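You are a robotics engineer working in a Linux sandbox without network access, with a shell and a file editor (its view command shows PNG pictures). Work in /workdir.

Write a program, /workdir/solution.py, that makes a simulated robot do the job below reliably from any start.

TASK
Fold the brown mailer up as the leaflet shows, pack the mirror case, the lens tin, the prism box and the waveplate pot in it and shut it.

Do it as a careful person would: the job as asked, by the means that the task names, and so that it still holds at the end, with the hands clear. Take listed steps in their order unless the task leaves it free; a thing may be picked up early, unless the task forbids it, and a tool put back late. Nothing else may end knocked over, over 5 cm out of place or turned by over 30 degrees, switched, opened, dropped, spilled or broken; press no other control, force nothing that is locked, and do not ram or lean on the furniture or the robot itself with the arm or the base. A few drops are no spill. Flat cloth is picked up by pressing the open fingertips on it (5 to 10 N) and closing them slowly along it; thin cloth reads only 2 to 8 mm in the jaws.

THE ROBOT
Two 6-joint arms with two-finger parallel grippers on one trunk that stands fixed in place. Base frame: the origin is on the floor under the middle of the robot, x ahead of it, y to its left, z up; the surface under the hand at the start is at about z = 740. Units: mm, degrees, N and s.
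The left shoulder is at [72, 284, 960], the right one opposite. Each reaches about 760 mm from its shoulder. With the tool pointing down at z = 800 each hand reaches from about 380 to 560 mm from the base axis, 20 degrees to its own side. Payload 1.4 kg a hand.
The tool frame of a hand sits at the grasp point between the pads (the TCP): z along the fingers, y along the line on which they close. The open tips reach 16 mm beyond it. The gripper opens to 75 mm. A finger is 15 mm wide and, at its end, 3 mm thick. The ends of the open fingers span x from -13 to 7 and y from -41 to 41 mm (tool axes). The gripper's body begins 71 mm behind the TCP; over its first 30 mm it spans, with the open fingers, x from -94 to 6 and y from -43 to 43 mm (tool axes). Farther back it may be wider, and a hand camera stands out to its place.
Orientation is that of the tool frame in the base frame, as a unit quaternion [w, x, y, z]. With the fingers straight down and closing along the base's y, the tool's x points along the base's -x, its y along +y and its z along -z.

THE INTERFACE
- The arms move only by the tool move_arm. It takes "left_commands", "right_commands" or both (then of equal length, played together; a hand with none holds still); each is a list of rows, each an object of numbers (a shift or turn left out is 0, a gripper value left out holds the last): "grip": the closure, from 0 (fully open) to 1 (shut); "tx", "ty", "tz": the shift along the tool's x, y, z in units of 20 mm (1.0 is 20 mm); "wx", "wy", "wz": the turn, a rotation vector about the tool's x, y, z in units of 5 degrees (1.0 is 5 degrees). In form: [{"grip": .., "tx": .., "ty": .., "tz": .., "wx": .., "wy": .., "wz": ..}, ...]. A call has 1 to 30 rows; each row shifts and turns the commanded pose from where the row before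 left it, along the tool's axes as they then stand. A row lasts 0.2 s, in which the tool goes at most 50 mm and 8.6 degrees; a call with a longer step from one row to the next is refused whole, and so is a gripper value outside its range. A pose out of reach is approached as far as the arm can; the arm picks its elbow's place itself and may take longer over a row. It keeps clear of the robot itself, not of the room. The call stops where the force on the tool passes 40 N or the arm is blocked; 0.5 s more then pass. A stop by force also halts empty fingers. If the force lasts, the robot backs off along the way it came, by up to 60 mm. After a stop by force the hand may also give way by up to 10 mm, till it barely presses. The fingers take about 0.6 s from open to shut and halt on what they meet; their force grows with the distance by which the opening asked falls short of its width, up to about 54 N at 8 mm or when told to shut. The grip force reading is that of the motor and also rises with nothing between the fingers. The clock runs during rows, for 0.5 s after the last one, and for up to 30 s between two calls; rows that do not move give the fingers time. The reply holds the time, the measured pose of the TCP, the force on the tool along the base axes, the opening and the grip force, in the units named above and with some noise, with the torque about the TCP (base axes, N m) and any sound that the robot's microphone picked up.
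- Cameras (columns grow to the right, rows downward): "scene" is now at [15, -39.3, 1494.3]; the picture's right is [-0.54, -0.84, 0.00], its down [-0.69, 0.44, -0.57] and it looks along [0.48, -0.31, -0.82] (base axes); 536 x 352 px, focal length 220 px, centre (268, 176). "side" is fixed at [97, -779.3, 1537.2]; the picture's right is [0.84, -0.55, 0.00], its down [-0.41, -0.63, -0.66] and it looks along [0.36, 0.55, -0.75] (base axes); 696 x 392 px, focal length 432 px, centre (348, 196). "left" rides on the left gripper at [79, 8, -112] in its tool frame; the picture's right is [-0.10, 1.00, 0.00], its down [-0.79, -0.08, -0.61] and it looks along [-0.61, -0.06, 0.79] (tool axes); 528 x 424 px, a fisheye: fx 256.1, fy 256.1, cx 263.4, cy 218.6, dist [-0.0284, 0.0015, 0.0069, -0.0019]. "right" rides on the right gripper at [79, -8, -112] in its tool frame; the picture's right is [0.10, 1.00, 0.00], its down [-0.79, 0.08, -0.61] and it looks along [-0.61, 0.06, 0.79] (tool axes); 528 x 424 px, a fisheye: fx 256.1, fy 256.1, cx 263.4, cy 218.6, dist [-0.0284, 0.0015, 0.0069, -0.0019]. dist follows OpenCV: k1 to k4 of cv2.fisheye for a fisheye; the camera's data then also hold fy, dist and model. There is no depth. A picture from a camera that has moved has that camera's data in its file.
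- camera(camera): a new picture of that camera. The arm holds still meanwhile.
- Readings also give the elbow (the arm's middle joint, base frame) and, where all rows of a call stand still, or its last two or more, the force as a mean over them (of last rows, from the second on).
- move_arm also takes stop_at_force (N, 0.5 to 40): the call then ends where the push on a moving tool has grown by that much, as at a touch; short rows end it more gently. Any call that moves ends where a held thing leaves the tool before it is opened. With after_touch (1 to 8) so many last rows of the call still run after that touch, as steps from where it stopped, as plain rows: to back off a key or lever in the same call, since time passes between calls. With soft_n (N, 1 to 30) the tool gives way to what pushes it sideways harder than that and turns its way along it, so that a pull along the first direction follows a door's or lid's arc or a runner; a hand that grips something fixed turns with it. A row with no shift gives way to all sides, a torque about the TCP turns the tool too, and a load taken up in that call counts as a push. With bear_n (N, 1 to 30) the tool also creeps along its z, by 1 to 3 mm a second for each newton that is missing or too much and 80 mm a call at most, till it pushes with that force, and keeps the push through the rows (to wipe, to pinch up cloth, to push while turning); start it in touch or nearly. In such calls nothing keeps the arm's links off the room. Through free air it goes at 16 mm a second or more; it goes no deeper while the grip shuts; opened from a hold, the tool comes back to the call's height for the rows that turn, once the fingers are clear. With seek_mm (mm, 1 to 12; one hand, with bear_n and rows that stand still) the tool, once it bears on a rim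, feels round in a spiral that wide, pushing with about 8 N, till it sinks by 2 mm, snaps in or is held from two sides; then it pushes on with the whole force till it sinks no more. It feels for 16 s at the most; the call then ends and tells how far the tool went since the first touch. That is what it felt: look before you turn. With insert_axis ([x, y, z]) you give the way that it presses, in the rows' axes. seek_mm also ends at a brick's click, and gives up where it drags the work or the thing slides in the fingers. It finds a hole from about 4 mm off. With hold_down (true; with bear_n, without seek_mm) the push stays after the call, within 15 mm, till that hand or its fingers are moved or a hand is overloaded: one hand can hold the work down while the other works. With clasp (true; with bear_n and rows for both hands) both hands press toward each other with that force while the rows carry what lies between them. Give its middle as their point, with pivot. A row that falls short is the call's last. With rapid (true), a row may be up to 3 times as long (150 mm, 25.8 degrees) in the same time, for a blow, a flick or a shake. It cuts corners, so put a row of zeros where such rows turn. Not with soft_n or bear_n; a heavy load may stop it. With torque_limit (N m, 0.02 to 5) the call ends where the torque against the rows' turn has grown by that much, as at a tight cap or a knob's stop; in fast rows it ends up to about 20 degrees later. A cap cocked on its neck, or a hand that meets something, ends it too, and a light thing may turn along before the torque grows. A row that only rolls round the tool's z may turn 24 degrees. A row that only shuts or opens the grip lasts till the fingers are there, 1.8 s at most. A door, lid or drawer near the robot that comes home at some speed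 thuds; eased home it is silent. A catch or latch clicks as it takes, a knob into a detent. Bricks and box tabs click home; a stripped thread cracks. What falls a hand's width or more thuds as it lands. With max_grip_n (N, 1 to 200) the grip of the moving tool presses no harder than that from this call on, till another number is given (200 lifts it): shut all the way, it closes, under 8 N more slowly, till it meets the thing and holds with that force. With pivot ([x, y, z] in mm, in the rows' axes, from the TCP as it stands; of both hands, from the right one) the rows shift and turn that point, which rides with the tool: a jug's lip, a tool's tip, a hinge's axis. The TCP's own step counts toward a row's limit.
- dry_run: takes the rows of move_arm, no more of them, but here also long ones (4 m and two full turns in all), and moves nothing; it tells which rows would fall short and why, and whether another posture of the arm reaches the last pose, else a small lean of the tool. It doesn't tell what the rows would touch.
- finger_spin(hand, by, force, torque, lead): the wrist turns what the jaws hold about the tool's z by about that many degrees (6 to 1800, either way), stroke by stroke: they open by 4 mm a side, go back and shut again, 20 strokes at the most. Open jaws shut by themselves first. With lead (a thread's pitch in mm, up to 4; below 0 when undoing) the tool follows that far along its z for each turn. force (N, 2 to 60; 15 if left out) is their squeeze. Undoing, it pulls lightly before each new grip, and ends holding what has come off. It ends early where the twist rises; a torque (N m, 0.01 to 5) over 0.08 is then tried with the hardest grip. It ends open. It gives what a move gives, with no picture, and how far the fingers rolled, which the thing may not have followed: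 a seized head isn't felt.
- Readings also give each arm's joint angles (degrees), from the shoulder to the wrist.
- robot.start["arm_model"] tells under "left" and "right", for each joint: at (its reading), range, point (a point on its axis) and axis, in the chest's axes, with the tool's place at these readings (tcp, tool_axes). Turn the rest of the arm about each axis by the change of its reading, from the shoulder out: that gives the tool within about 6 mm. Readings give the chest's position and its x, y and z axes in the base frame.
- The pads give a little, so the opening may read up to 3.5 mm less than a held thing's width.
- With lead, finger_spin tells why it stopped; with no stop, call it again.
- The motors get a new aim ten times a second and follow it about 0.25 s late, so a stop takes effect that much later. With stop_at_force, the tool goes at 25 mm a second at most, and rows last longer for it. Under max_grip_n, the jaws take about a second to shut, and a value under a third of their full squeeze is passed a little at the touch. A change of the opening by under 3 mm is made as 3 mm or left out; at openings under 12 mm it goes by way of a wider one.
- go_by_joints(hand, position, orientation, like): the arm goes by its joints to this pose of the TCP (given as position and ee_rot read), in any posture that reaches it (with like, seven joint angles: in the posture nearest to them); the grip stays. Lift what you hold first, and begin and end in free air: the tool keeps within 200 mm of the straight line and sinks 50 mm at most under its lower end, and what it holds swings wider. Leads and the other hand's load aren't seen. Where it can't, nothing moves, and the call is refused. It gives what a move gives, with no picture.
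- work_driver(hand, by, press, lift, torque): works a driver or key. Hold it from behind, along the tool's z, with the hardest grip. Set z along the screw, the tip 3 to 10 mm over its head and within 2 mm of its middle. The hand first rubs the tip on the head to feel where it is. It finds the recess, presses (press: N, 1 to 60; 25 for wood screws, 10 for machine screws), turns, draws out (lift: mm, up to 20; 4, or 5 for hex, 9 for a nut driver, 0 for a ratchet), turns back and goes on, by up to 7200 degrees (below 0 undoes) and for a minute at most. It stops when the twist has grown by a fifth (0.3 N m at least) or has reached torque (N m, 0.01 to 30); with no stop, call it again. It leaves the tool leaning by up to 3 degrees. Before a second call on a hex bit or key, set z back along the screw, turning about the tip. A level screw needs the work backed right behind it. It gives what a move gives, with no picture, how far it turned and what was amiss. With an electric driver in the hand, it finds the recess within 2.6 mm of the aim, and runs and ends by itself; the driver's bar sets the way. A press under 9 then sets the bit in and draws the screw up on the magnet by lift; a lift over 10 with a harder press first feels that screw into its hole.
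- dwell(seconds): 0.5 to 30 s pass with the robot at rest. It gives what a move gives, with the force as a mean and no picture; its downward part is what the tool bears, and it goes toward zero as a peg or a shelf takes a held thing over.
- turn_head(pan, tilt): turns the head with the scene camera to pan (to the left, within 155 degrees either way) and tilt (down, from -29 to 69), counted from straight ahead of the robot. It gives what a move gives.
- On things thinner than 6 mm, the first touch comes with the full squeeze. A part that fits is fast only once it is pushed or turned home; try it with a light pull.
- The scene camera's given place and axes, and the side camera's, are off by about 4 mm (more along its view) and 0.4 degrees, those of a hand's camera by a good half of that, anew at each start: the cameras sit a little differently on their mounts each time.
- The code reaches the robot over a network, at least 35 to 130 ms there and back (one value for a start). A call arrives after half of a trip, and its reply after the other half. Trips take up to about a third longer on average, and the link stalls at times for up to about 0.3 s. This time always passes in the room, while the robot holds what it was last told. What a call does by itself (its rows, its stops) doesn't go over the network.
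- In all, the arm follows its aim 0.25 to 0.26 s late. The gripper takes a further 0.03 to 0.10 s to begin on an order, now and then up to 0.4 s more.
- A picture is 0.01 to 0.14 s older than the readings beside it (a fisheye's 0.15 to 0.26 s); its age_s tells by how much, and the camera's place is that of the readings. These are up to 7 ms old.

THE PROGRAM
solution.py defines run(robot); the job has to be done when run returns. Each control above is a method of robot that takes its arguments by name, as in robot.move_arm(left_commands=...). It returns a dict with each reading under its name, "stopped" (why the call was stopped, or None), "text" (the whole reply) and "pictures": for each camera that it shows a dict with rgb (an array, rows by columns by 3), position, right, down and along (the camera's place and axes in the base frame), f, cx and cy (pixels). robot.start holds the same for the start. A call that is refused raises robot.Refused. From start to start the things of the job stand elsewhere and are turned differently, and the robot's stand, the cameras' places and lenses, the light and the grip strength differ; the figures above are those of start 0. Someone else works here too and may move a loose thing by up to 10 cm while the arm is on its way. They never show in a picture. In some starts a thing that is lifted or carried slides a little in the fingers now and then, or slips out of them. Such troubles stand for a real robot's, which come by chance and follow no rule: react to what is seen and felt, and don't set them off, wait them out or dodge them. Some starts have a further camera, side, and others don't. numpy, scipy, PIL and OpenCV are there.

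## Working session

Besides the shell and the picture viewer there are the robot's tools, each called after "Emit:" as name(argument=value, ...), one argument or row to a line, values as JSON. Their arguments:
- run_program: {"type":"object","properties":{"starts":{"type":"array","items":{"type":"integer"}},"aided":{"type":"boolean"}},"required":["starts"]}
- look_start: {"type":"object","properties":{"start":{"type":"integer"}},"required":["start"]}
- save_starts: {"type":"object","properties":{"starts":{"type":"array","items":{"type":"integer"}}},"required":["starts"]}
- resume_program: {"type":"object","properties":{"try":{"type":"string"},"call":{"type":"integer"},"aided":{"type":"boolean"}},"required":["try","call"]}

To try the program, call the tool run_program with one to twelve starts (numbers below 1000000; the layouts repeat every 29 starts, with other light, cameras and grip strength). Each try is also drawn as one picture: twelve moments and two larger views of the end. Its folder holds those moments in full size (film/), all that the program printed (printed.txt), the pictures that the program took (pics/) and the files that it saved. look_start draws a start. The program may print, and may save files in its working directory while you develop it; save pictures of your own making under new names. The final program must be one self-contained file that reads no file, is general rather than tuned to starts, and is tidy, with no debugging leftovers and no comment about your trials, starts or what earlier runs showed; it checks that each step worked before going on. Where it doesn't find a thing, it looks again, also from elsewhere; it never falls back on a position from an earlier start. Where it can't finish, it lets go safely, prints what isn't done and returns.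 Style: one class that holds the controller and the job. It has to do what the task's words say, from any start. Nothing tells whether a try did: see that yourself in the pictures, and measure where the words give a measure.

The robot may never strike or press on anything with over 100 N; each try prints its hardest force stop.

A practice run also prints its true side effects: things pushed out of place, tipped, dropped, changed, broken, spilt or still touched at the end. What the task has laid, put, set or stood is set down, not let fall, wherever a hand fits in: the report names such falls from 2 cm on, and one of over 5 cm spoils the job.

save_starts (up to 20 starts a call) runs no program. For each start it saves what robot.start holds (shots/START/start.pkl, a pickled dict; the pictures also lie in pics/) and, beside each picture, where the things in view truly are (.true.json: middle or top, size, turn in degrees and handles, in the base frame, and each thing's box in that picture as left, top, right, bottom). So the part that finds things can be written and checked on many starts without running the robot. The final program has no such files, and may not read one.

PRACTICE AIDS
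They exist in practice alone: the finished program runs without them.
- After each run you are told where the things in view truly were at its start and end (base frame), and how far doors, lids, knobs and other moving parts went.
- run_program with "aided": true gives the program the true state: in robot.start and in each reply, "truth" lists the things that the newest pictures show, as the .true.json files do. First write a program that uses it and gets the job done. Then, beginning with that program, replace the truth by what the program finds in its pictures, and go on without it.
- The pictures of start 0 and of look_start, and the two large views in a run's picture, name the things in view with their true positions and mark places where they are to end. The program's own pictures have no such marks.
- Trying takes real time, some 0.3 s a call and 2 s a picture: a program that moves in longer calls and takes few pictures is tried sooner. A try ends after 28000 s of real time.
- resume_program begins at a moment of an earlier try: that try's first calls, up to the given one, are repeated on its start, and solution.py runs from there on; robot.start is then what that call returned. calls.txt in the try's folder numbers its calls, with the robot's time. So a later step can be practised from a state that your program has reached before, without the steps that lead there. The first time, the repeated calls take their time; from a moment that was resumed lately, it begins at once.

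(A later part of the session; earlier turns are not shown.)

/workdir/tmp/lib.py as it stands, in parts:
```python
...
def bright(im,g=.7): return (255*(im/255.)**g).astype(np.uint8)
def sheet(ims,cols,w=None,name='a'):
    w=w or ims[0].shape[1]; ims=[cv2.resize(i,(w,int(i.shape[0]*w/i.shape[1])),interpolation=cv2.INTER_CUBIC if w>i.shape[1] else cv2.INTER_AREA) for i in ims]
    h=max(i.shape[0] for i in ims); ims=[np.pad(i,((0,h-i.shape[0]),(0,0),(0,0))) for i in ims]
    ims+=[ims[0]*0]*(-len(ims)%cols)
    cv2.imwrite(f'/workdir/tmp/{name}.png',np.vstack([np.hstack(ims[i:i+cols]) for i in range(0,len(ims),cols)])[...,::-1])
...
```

View /workdir/tmp/a.png

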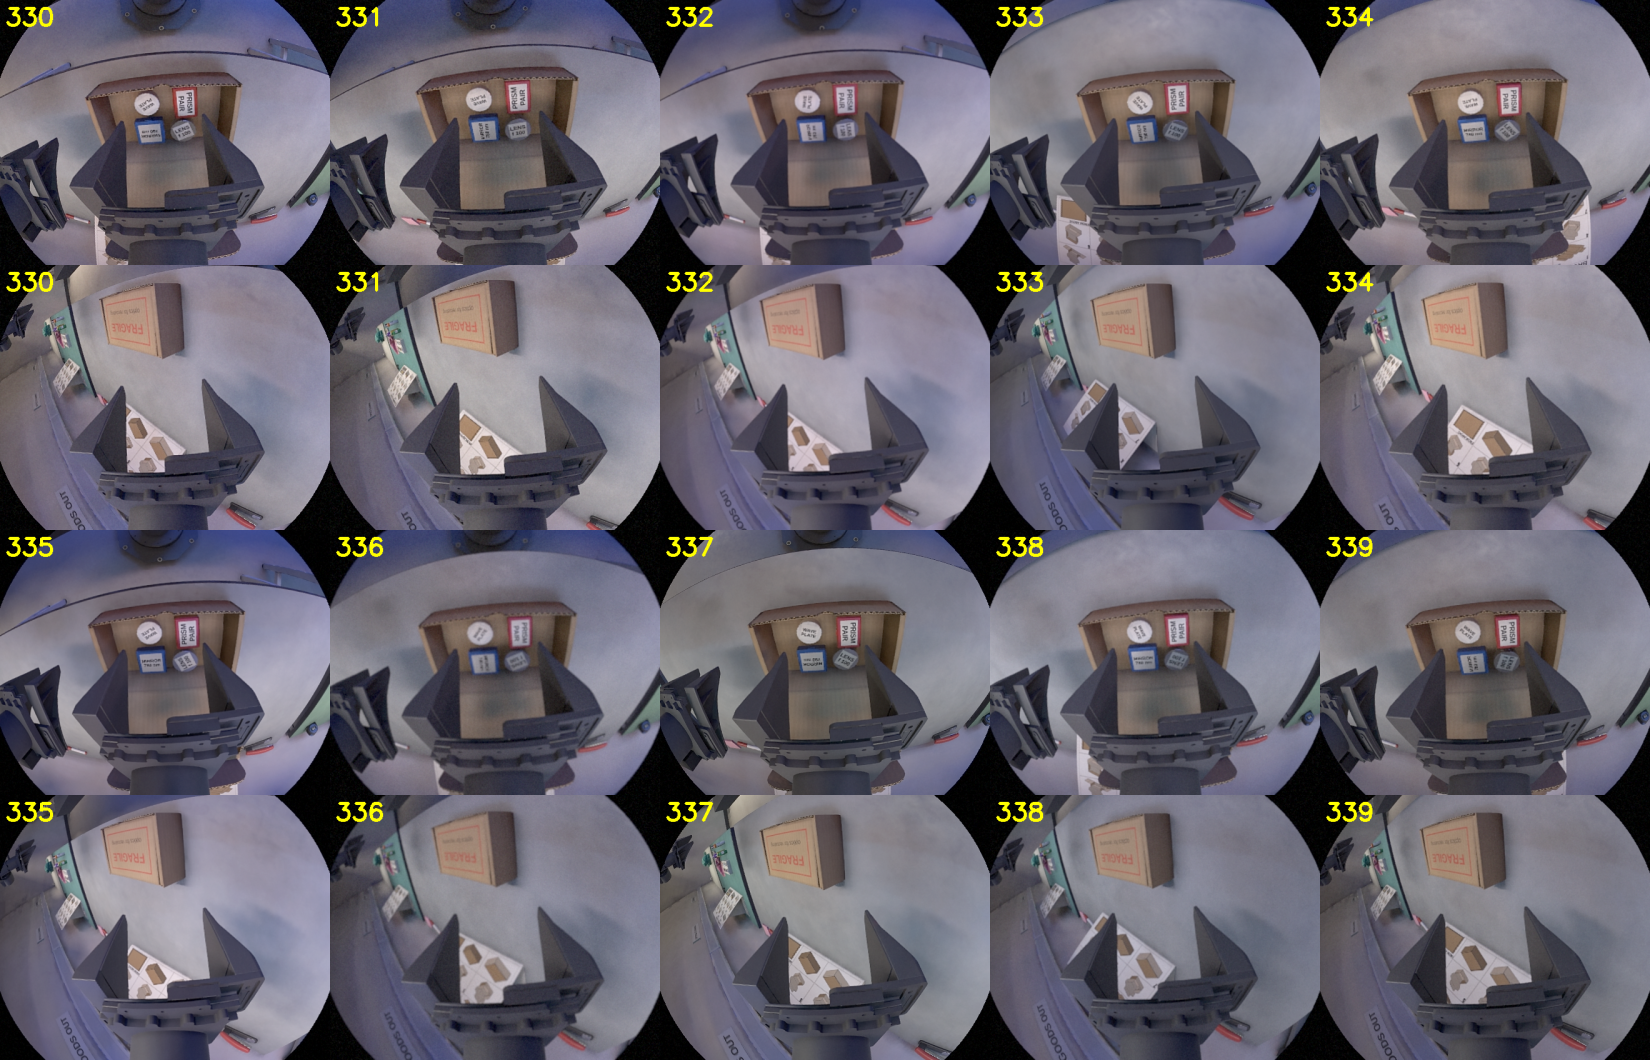

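```bash
cd /workdir && ls runs/095_start336 && tail -c 1500 runs/095_start336/calls.txt; ls runs/095_start336/pics | tail -40 | tr '\n' ' '
```

```text
calls.txt
film
film.png
pics
printed.txt
solution.py
by_joints
478 1006.0 s camera
479 1009.8 s move_arm
480 1010.6 s go_by_joints
481 1011.4 s go_by_joints
482 1011.5 s camera
483 1012.9 s move_arm
484 1013.8 s go_by_joints
485 1014.6 s go_by_joints
486 1014.7 s camera
487 1017.8 s camera
488 1021.2 s move_arm
489 1021.3 s camera
490 1022.4 s move_arm
491 1023.2 s move_arm
492 1024.4 s move_arm
493 1026.0 s move_arm
494 1027.0 s move_arm
495 1029.3 s move_arm
496 1032.3 s move_arm
497 1033.3 s move_arm
498 1035.2 s move_arm
499 1036.6 s move_arm
500 1038.0 s move_arm
501 1039.0 s move_arm
502 1040.0 s move_arm
503 1042.3 s move_arm
504 1045.5 s move_arm
505 1047.7 s move_arm
506 1047.8 s camera
507 1049.7 s move_arm
508 1053.6 s move_arm
509 1054.4 s go_by_joints
510 1055.2 s go_by_joints
511 1055.4 s camera
512 1059.1 s move_arm
513 1060.1 s move_arm
514 1062.9 s move_arm
515 1063.0 s camera
516 1067.9 s move_arm
517 1070.3 s move_arm
518 1072.1 s move_arm
519 1074.0 s move_arm
520 1075.8 s move_arm
521 1076.6 s move_arm
522 1077.6 s move_arm
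523 1078.5 s move_arm
524 1080.3 s move_arm
525 1081.3 s move_arm
526 1082.3 s move_arm
527 1083.5 s move_arm
528 1084.8 s move_arm
529 1087.0 s move_arm
530 1088.4 s move_arm
531 1089.6 s move_arm
532 1092.2 s move_arm
533 1096.0 s move_arm
534 1096.8 s go_by_joints
535 1098.9 s move_arm
536 1102.7 s move_arm
537 1104.3 s move_arm
538 1109.8 s move_arm
539 1110.6 s go_by_joints
540 1110.7 s camera
541 1116.2 s move_arm
542 1116.3 s camera
543 1121.5 s move_arm
544 1122.4 s go_by_joints
447_scene.json 447_scene.png 451_scene.json 451_scene.png 452_scene.json 452_scene.png 454_right.json 454_right.png 471_left.json 471_left.png 476_scene.json 476_scene.png 480_scene.json 480_scene.png 481_scene.json 481_scene.png 483_right.json 483_right.png 505_left.json 505_left.png 510_scene.json 510_scene.png 514_scene.json 514_scene.png 518_scene.json 518_scene.png 519_scene.json 519_scene.png 521_right.json 521_right.png 538_left.json 538_left.png 543_scene.json 543_scene.png 547_scene.json 547_scene.png 572_scene.json 572_scene.png 574_left.json 574_left.png 
```

```bash
cd /workdir && cat > tmp/t13.py <<'E'
exec(open('/workdir/tmp/lib.py').read())
out=[]
for st in sys.argv[2:]:
    run=f'/workdir/runs/{sys.argv[1]}_start{st}'
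    C=[l.split() for l in open(run+'/calls.txt') if re.match(r'\d+ ',l)]
    cams=[int(c[0]) for c in C if c[-1]=='camera']
    fs=sorted(glob.glob(run+'/pics/*.png'),key=lambda f:int(os.path.basename(f).split('_')[0]))
    fs=[f for f in fs if not os.path.basename(f).startswith('000')]
    fs=fs[-len(cams):]
    s=''
    for c,f in zip(cams,fs):
        if c>len(C)-230: s+=f'{c}{os.path.basename(f).split("_")[1][0]} '
    print(st,len(cams),len(fs),s)
E
python3 tmp/t13.py 095 336 337 338
```

```text
336 94 94 318s 322s 329s 334s 341s 345s 357s 361s 362s 364l 381l 386s 390s 391s 393l 410l 415s 419s 420s 422r 439l 444s 448s 449s 451r 473l 478s 482s 486s 487s 489r 506l 511s 515s 540s 542l 
337 92 92 295s 299s 306s 311s 318s 322s 334s 338s 339s 341l 358l 363s 367s 368s 370l 387l 392s 396s 397s 399r 417l 422s 426s 427s 429r 451l 456s 460s 464s 465s 467r 484l 489s 493s 520s 522l 
338 90 90 278s 282s 289s 294s 301s 305s 317s 321s 322s 324l 341l 346s 350s 351s 353l 375l 380s 384s 388s 389s 391l 408l 413s 417s 418s 420r 437l 442s 446s 447s 449r 466l 471s 475s 501s 503l 
```

```bash
cd /workdir && cat > tmp/t14.py <<'E'
exec(open('/workdir/tmp/lib.py').read())
out=[]
for st,c0,c1,show in ((336,451,473,(449,451,478,489)),(337,429,451,(427,429,456,467)),(338,353,375,(351,353,380,391))):
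    run=f'/workdir/runs/095_start{st}'
    C=[l.split() for l in open(run+'/calls.txt') if re.match(r'\d+ ',l)]
    cams=[int(c[0]) for c in C if c[-1]=='camera']
    fs=sorted(glob.glob(run+'/pics/*.png'),key=lambda f:int(os.path.basename(f).split('_')[0]))[-len(cams):]
    P=dict(zip(cams,fs)); T={int(c[0]):(float(c[1]),c[-1]) for c in C}
    print(st,' '.join(f'{T[c][1][0]}{T[c][0]-T[c-1][0]:.1f}' for c in range(c0,c1+1)))
    print('  normal',' '.join(f'{T[c][1][0]}{T[c][0]-T[c-1][0]:.1f}' for c in range(show[-1],show[-1]+18)))
    for c in show:
        im=bright(cv2.imread(P[c])[...,::-1]).copy(); cv2.putText(im,f'{st} {c}',(8,40),0,1.1,(255,255,0),3); out.append(cv2.resize(im,(536,400)))
sheet(out,4,400)
E
python3 tmp/t14.py
```

```text
336 c0.1 m1.1 m0.8 m1.2 m1.8 m1.0 m1.9 m1.0 m1.2 m1.2 m1.9 m1.0 m1.3 m1.2 m1.8 m1.6 m1.1 m2.4 g0.8 g0.9 m3.4 m2.2 c0.1
  normal c0.1 m1.1 m0.8 m1.2 m1.6 m1.0 m2.3 m3.0 m1.0 m1.9 m1.4 m1.4 m1.0 m1.0 m2.3 m3.2 m2.2 c0.1
337 c0.1 m1.0 m0.8 m1.2 m1.8 m1.0 m1.8 m1.0 m1.1 m1.2 m1.8 m1.0 m1.2 m1.2 m1.8 m1.6 m0.9 m2.3 g0.7 g0.8 m3.4 m2.2 c0.1
  normal c0.1 m1.0 m0.8 m1.2 m1.6 m1.0 m2.2 m3.0 m1.0 m1.8 m1.4 m1.5 m1.0 m1.0 m2.2 m3.5 m2.2 c0.1
338 c0.2 m1.5 m0.9 m1.2 m2.3 m1.0 m1.9 m1.0 m1.3 m1.2 m1.9 m1.7 m1.0 m1.3 m1.2 m1.9 m1.0 m3.5 g0.8 g0.8 m3.5 m2.3 c0.1
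  normal c0.2 m1.1 m0.8 m1.3 m1.7 m1.0 m3.9 m3.3 m1.2 m1.9 m1.8 m1.5 m1.0 m1.1 m2.4 m3.1 m2.3 c0.1
```

View /workdir/tmp/a.png

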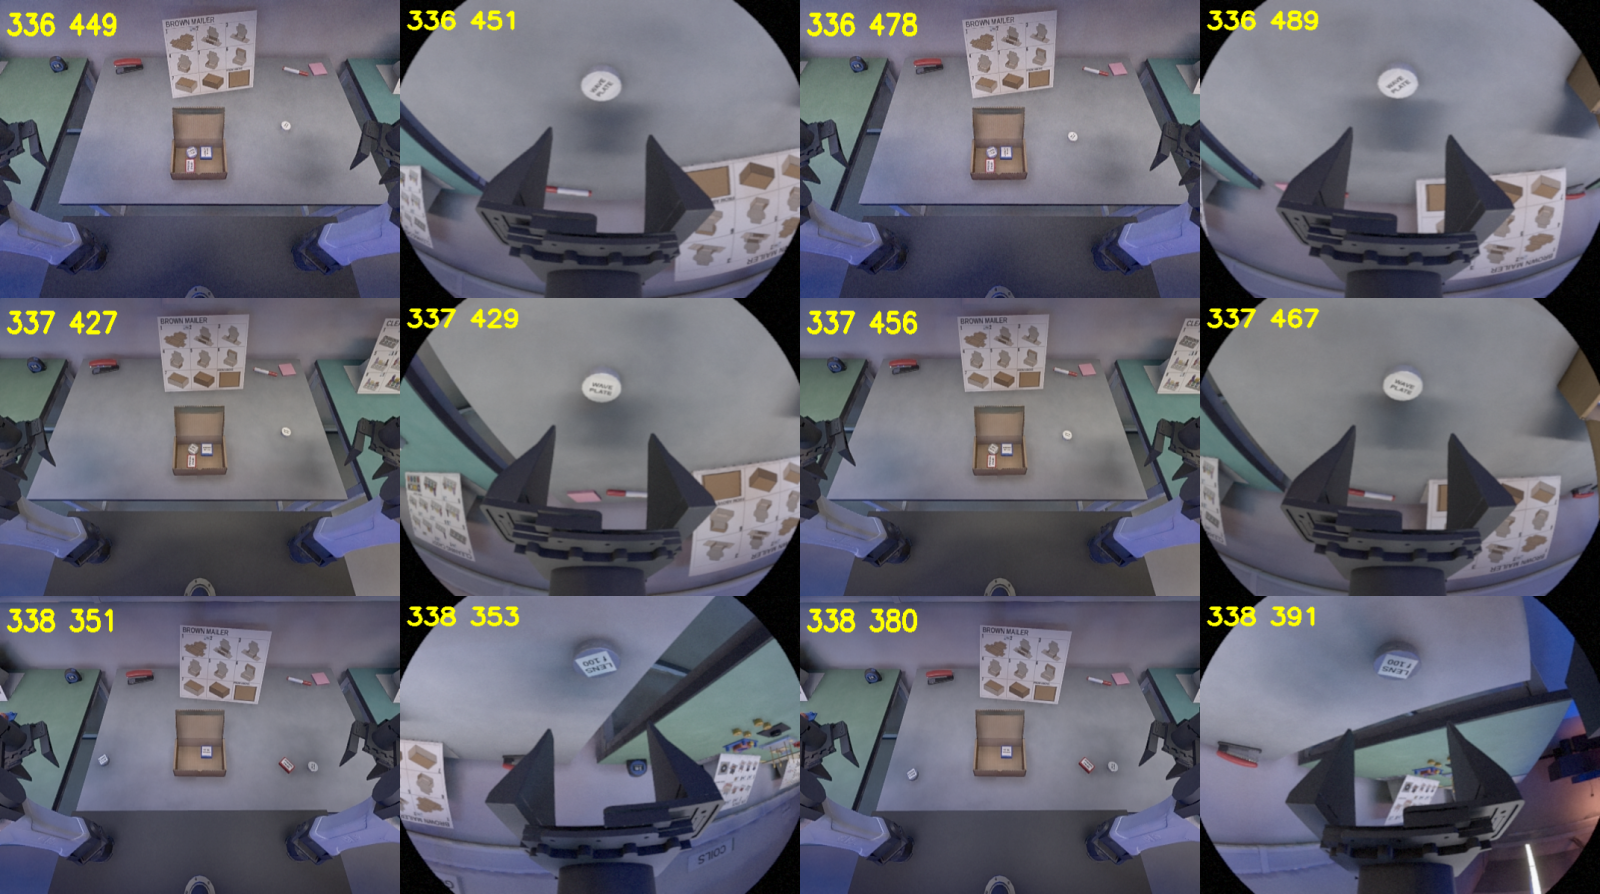

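```bash
cd /workdir; cmp solution.py old/final_095.py
```

```text
(no output)
```

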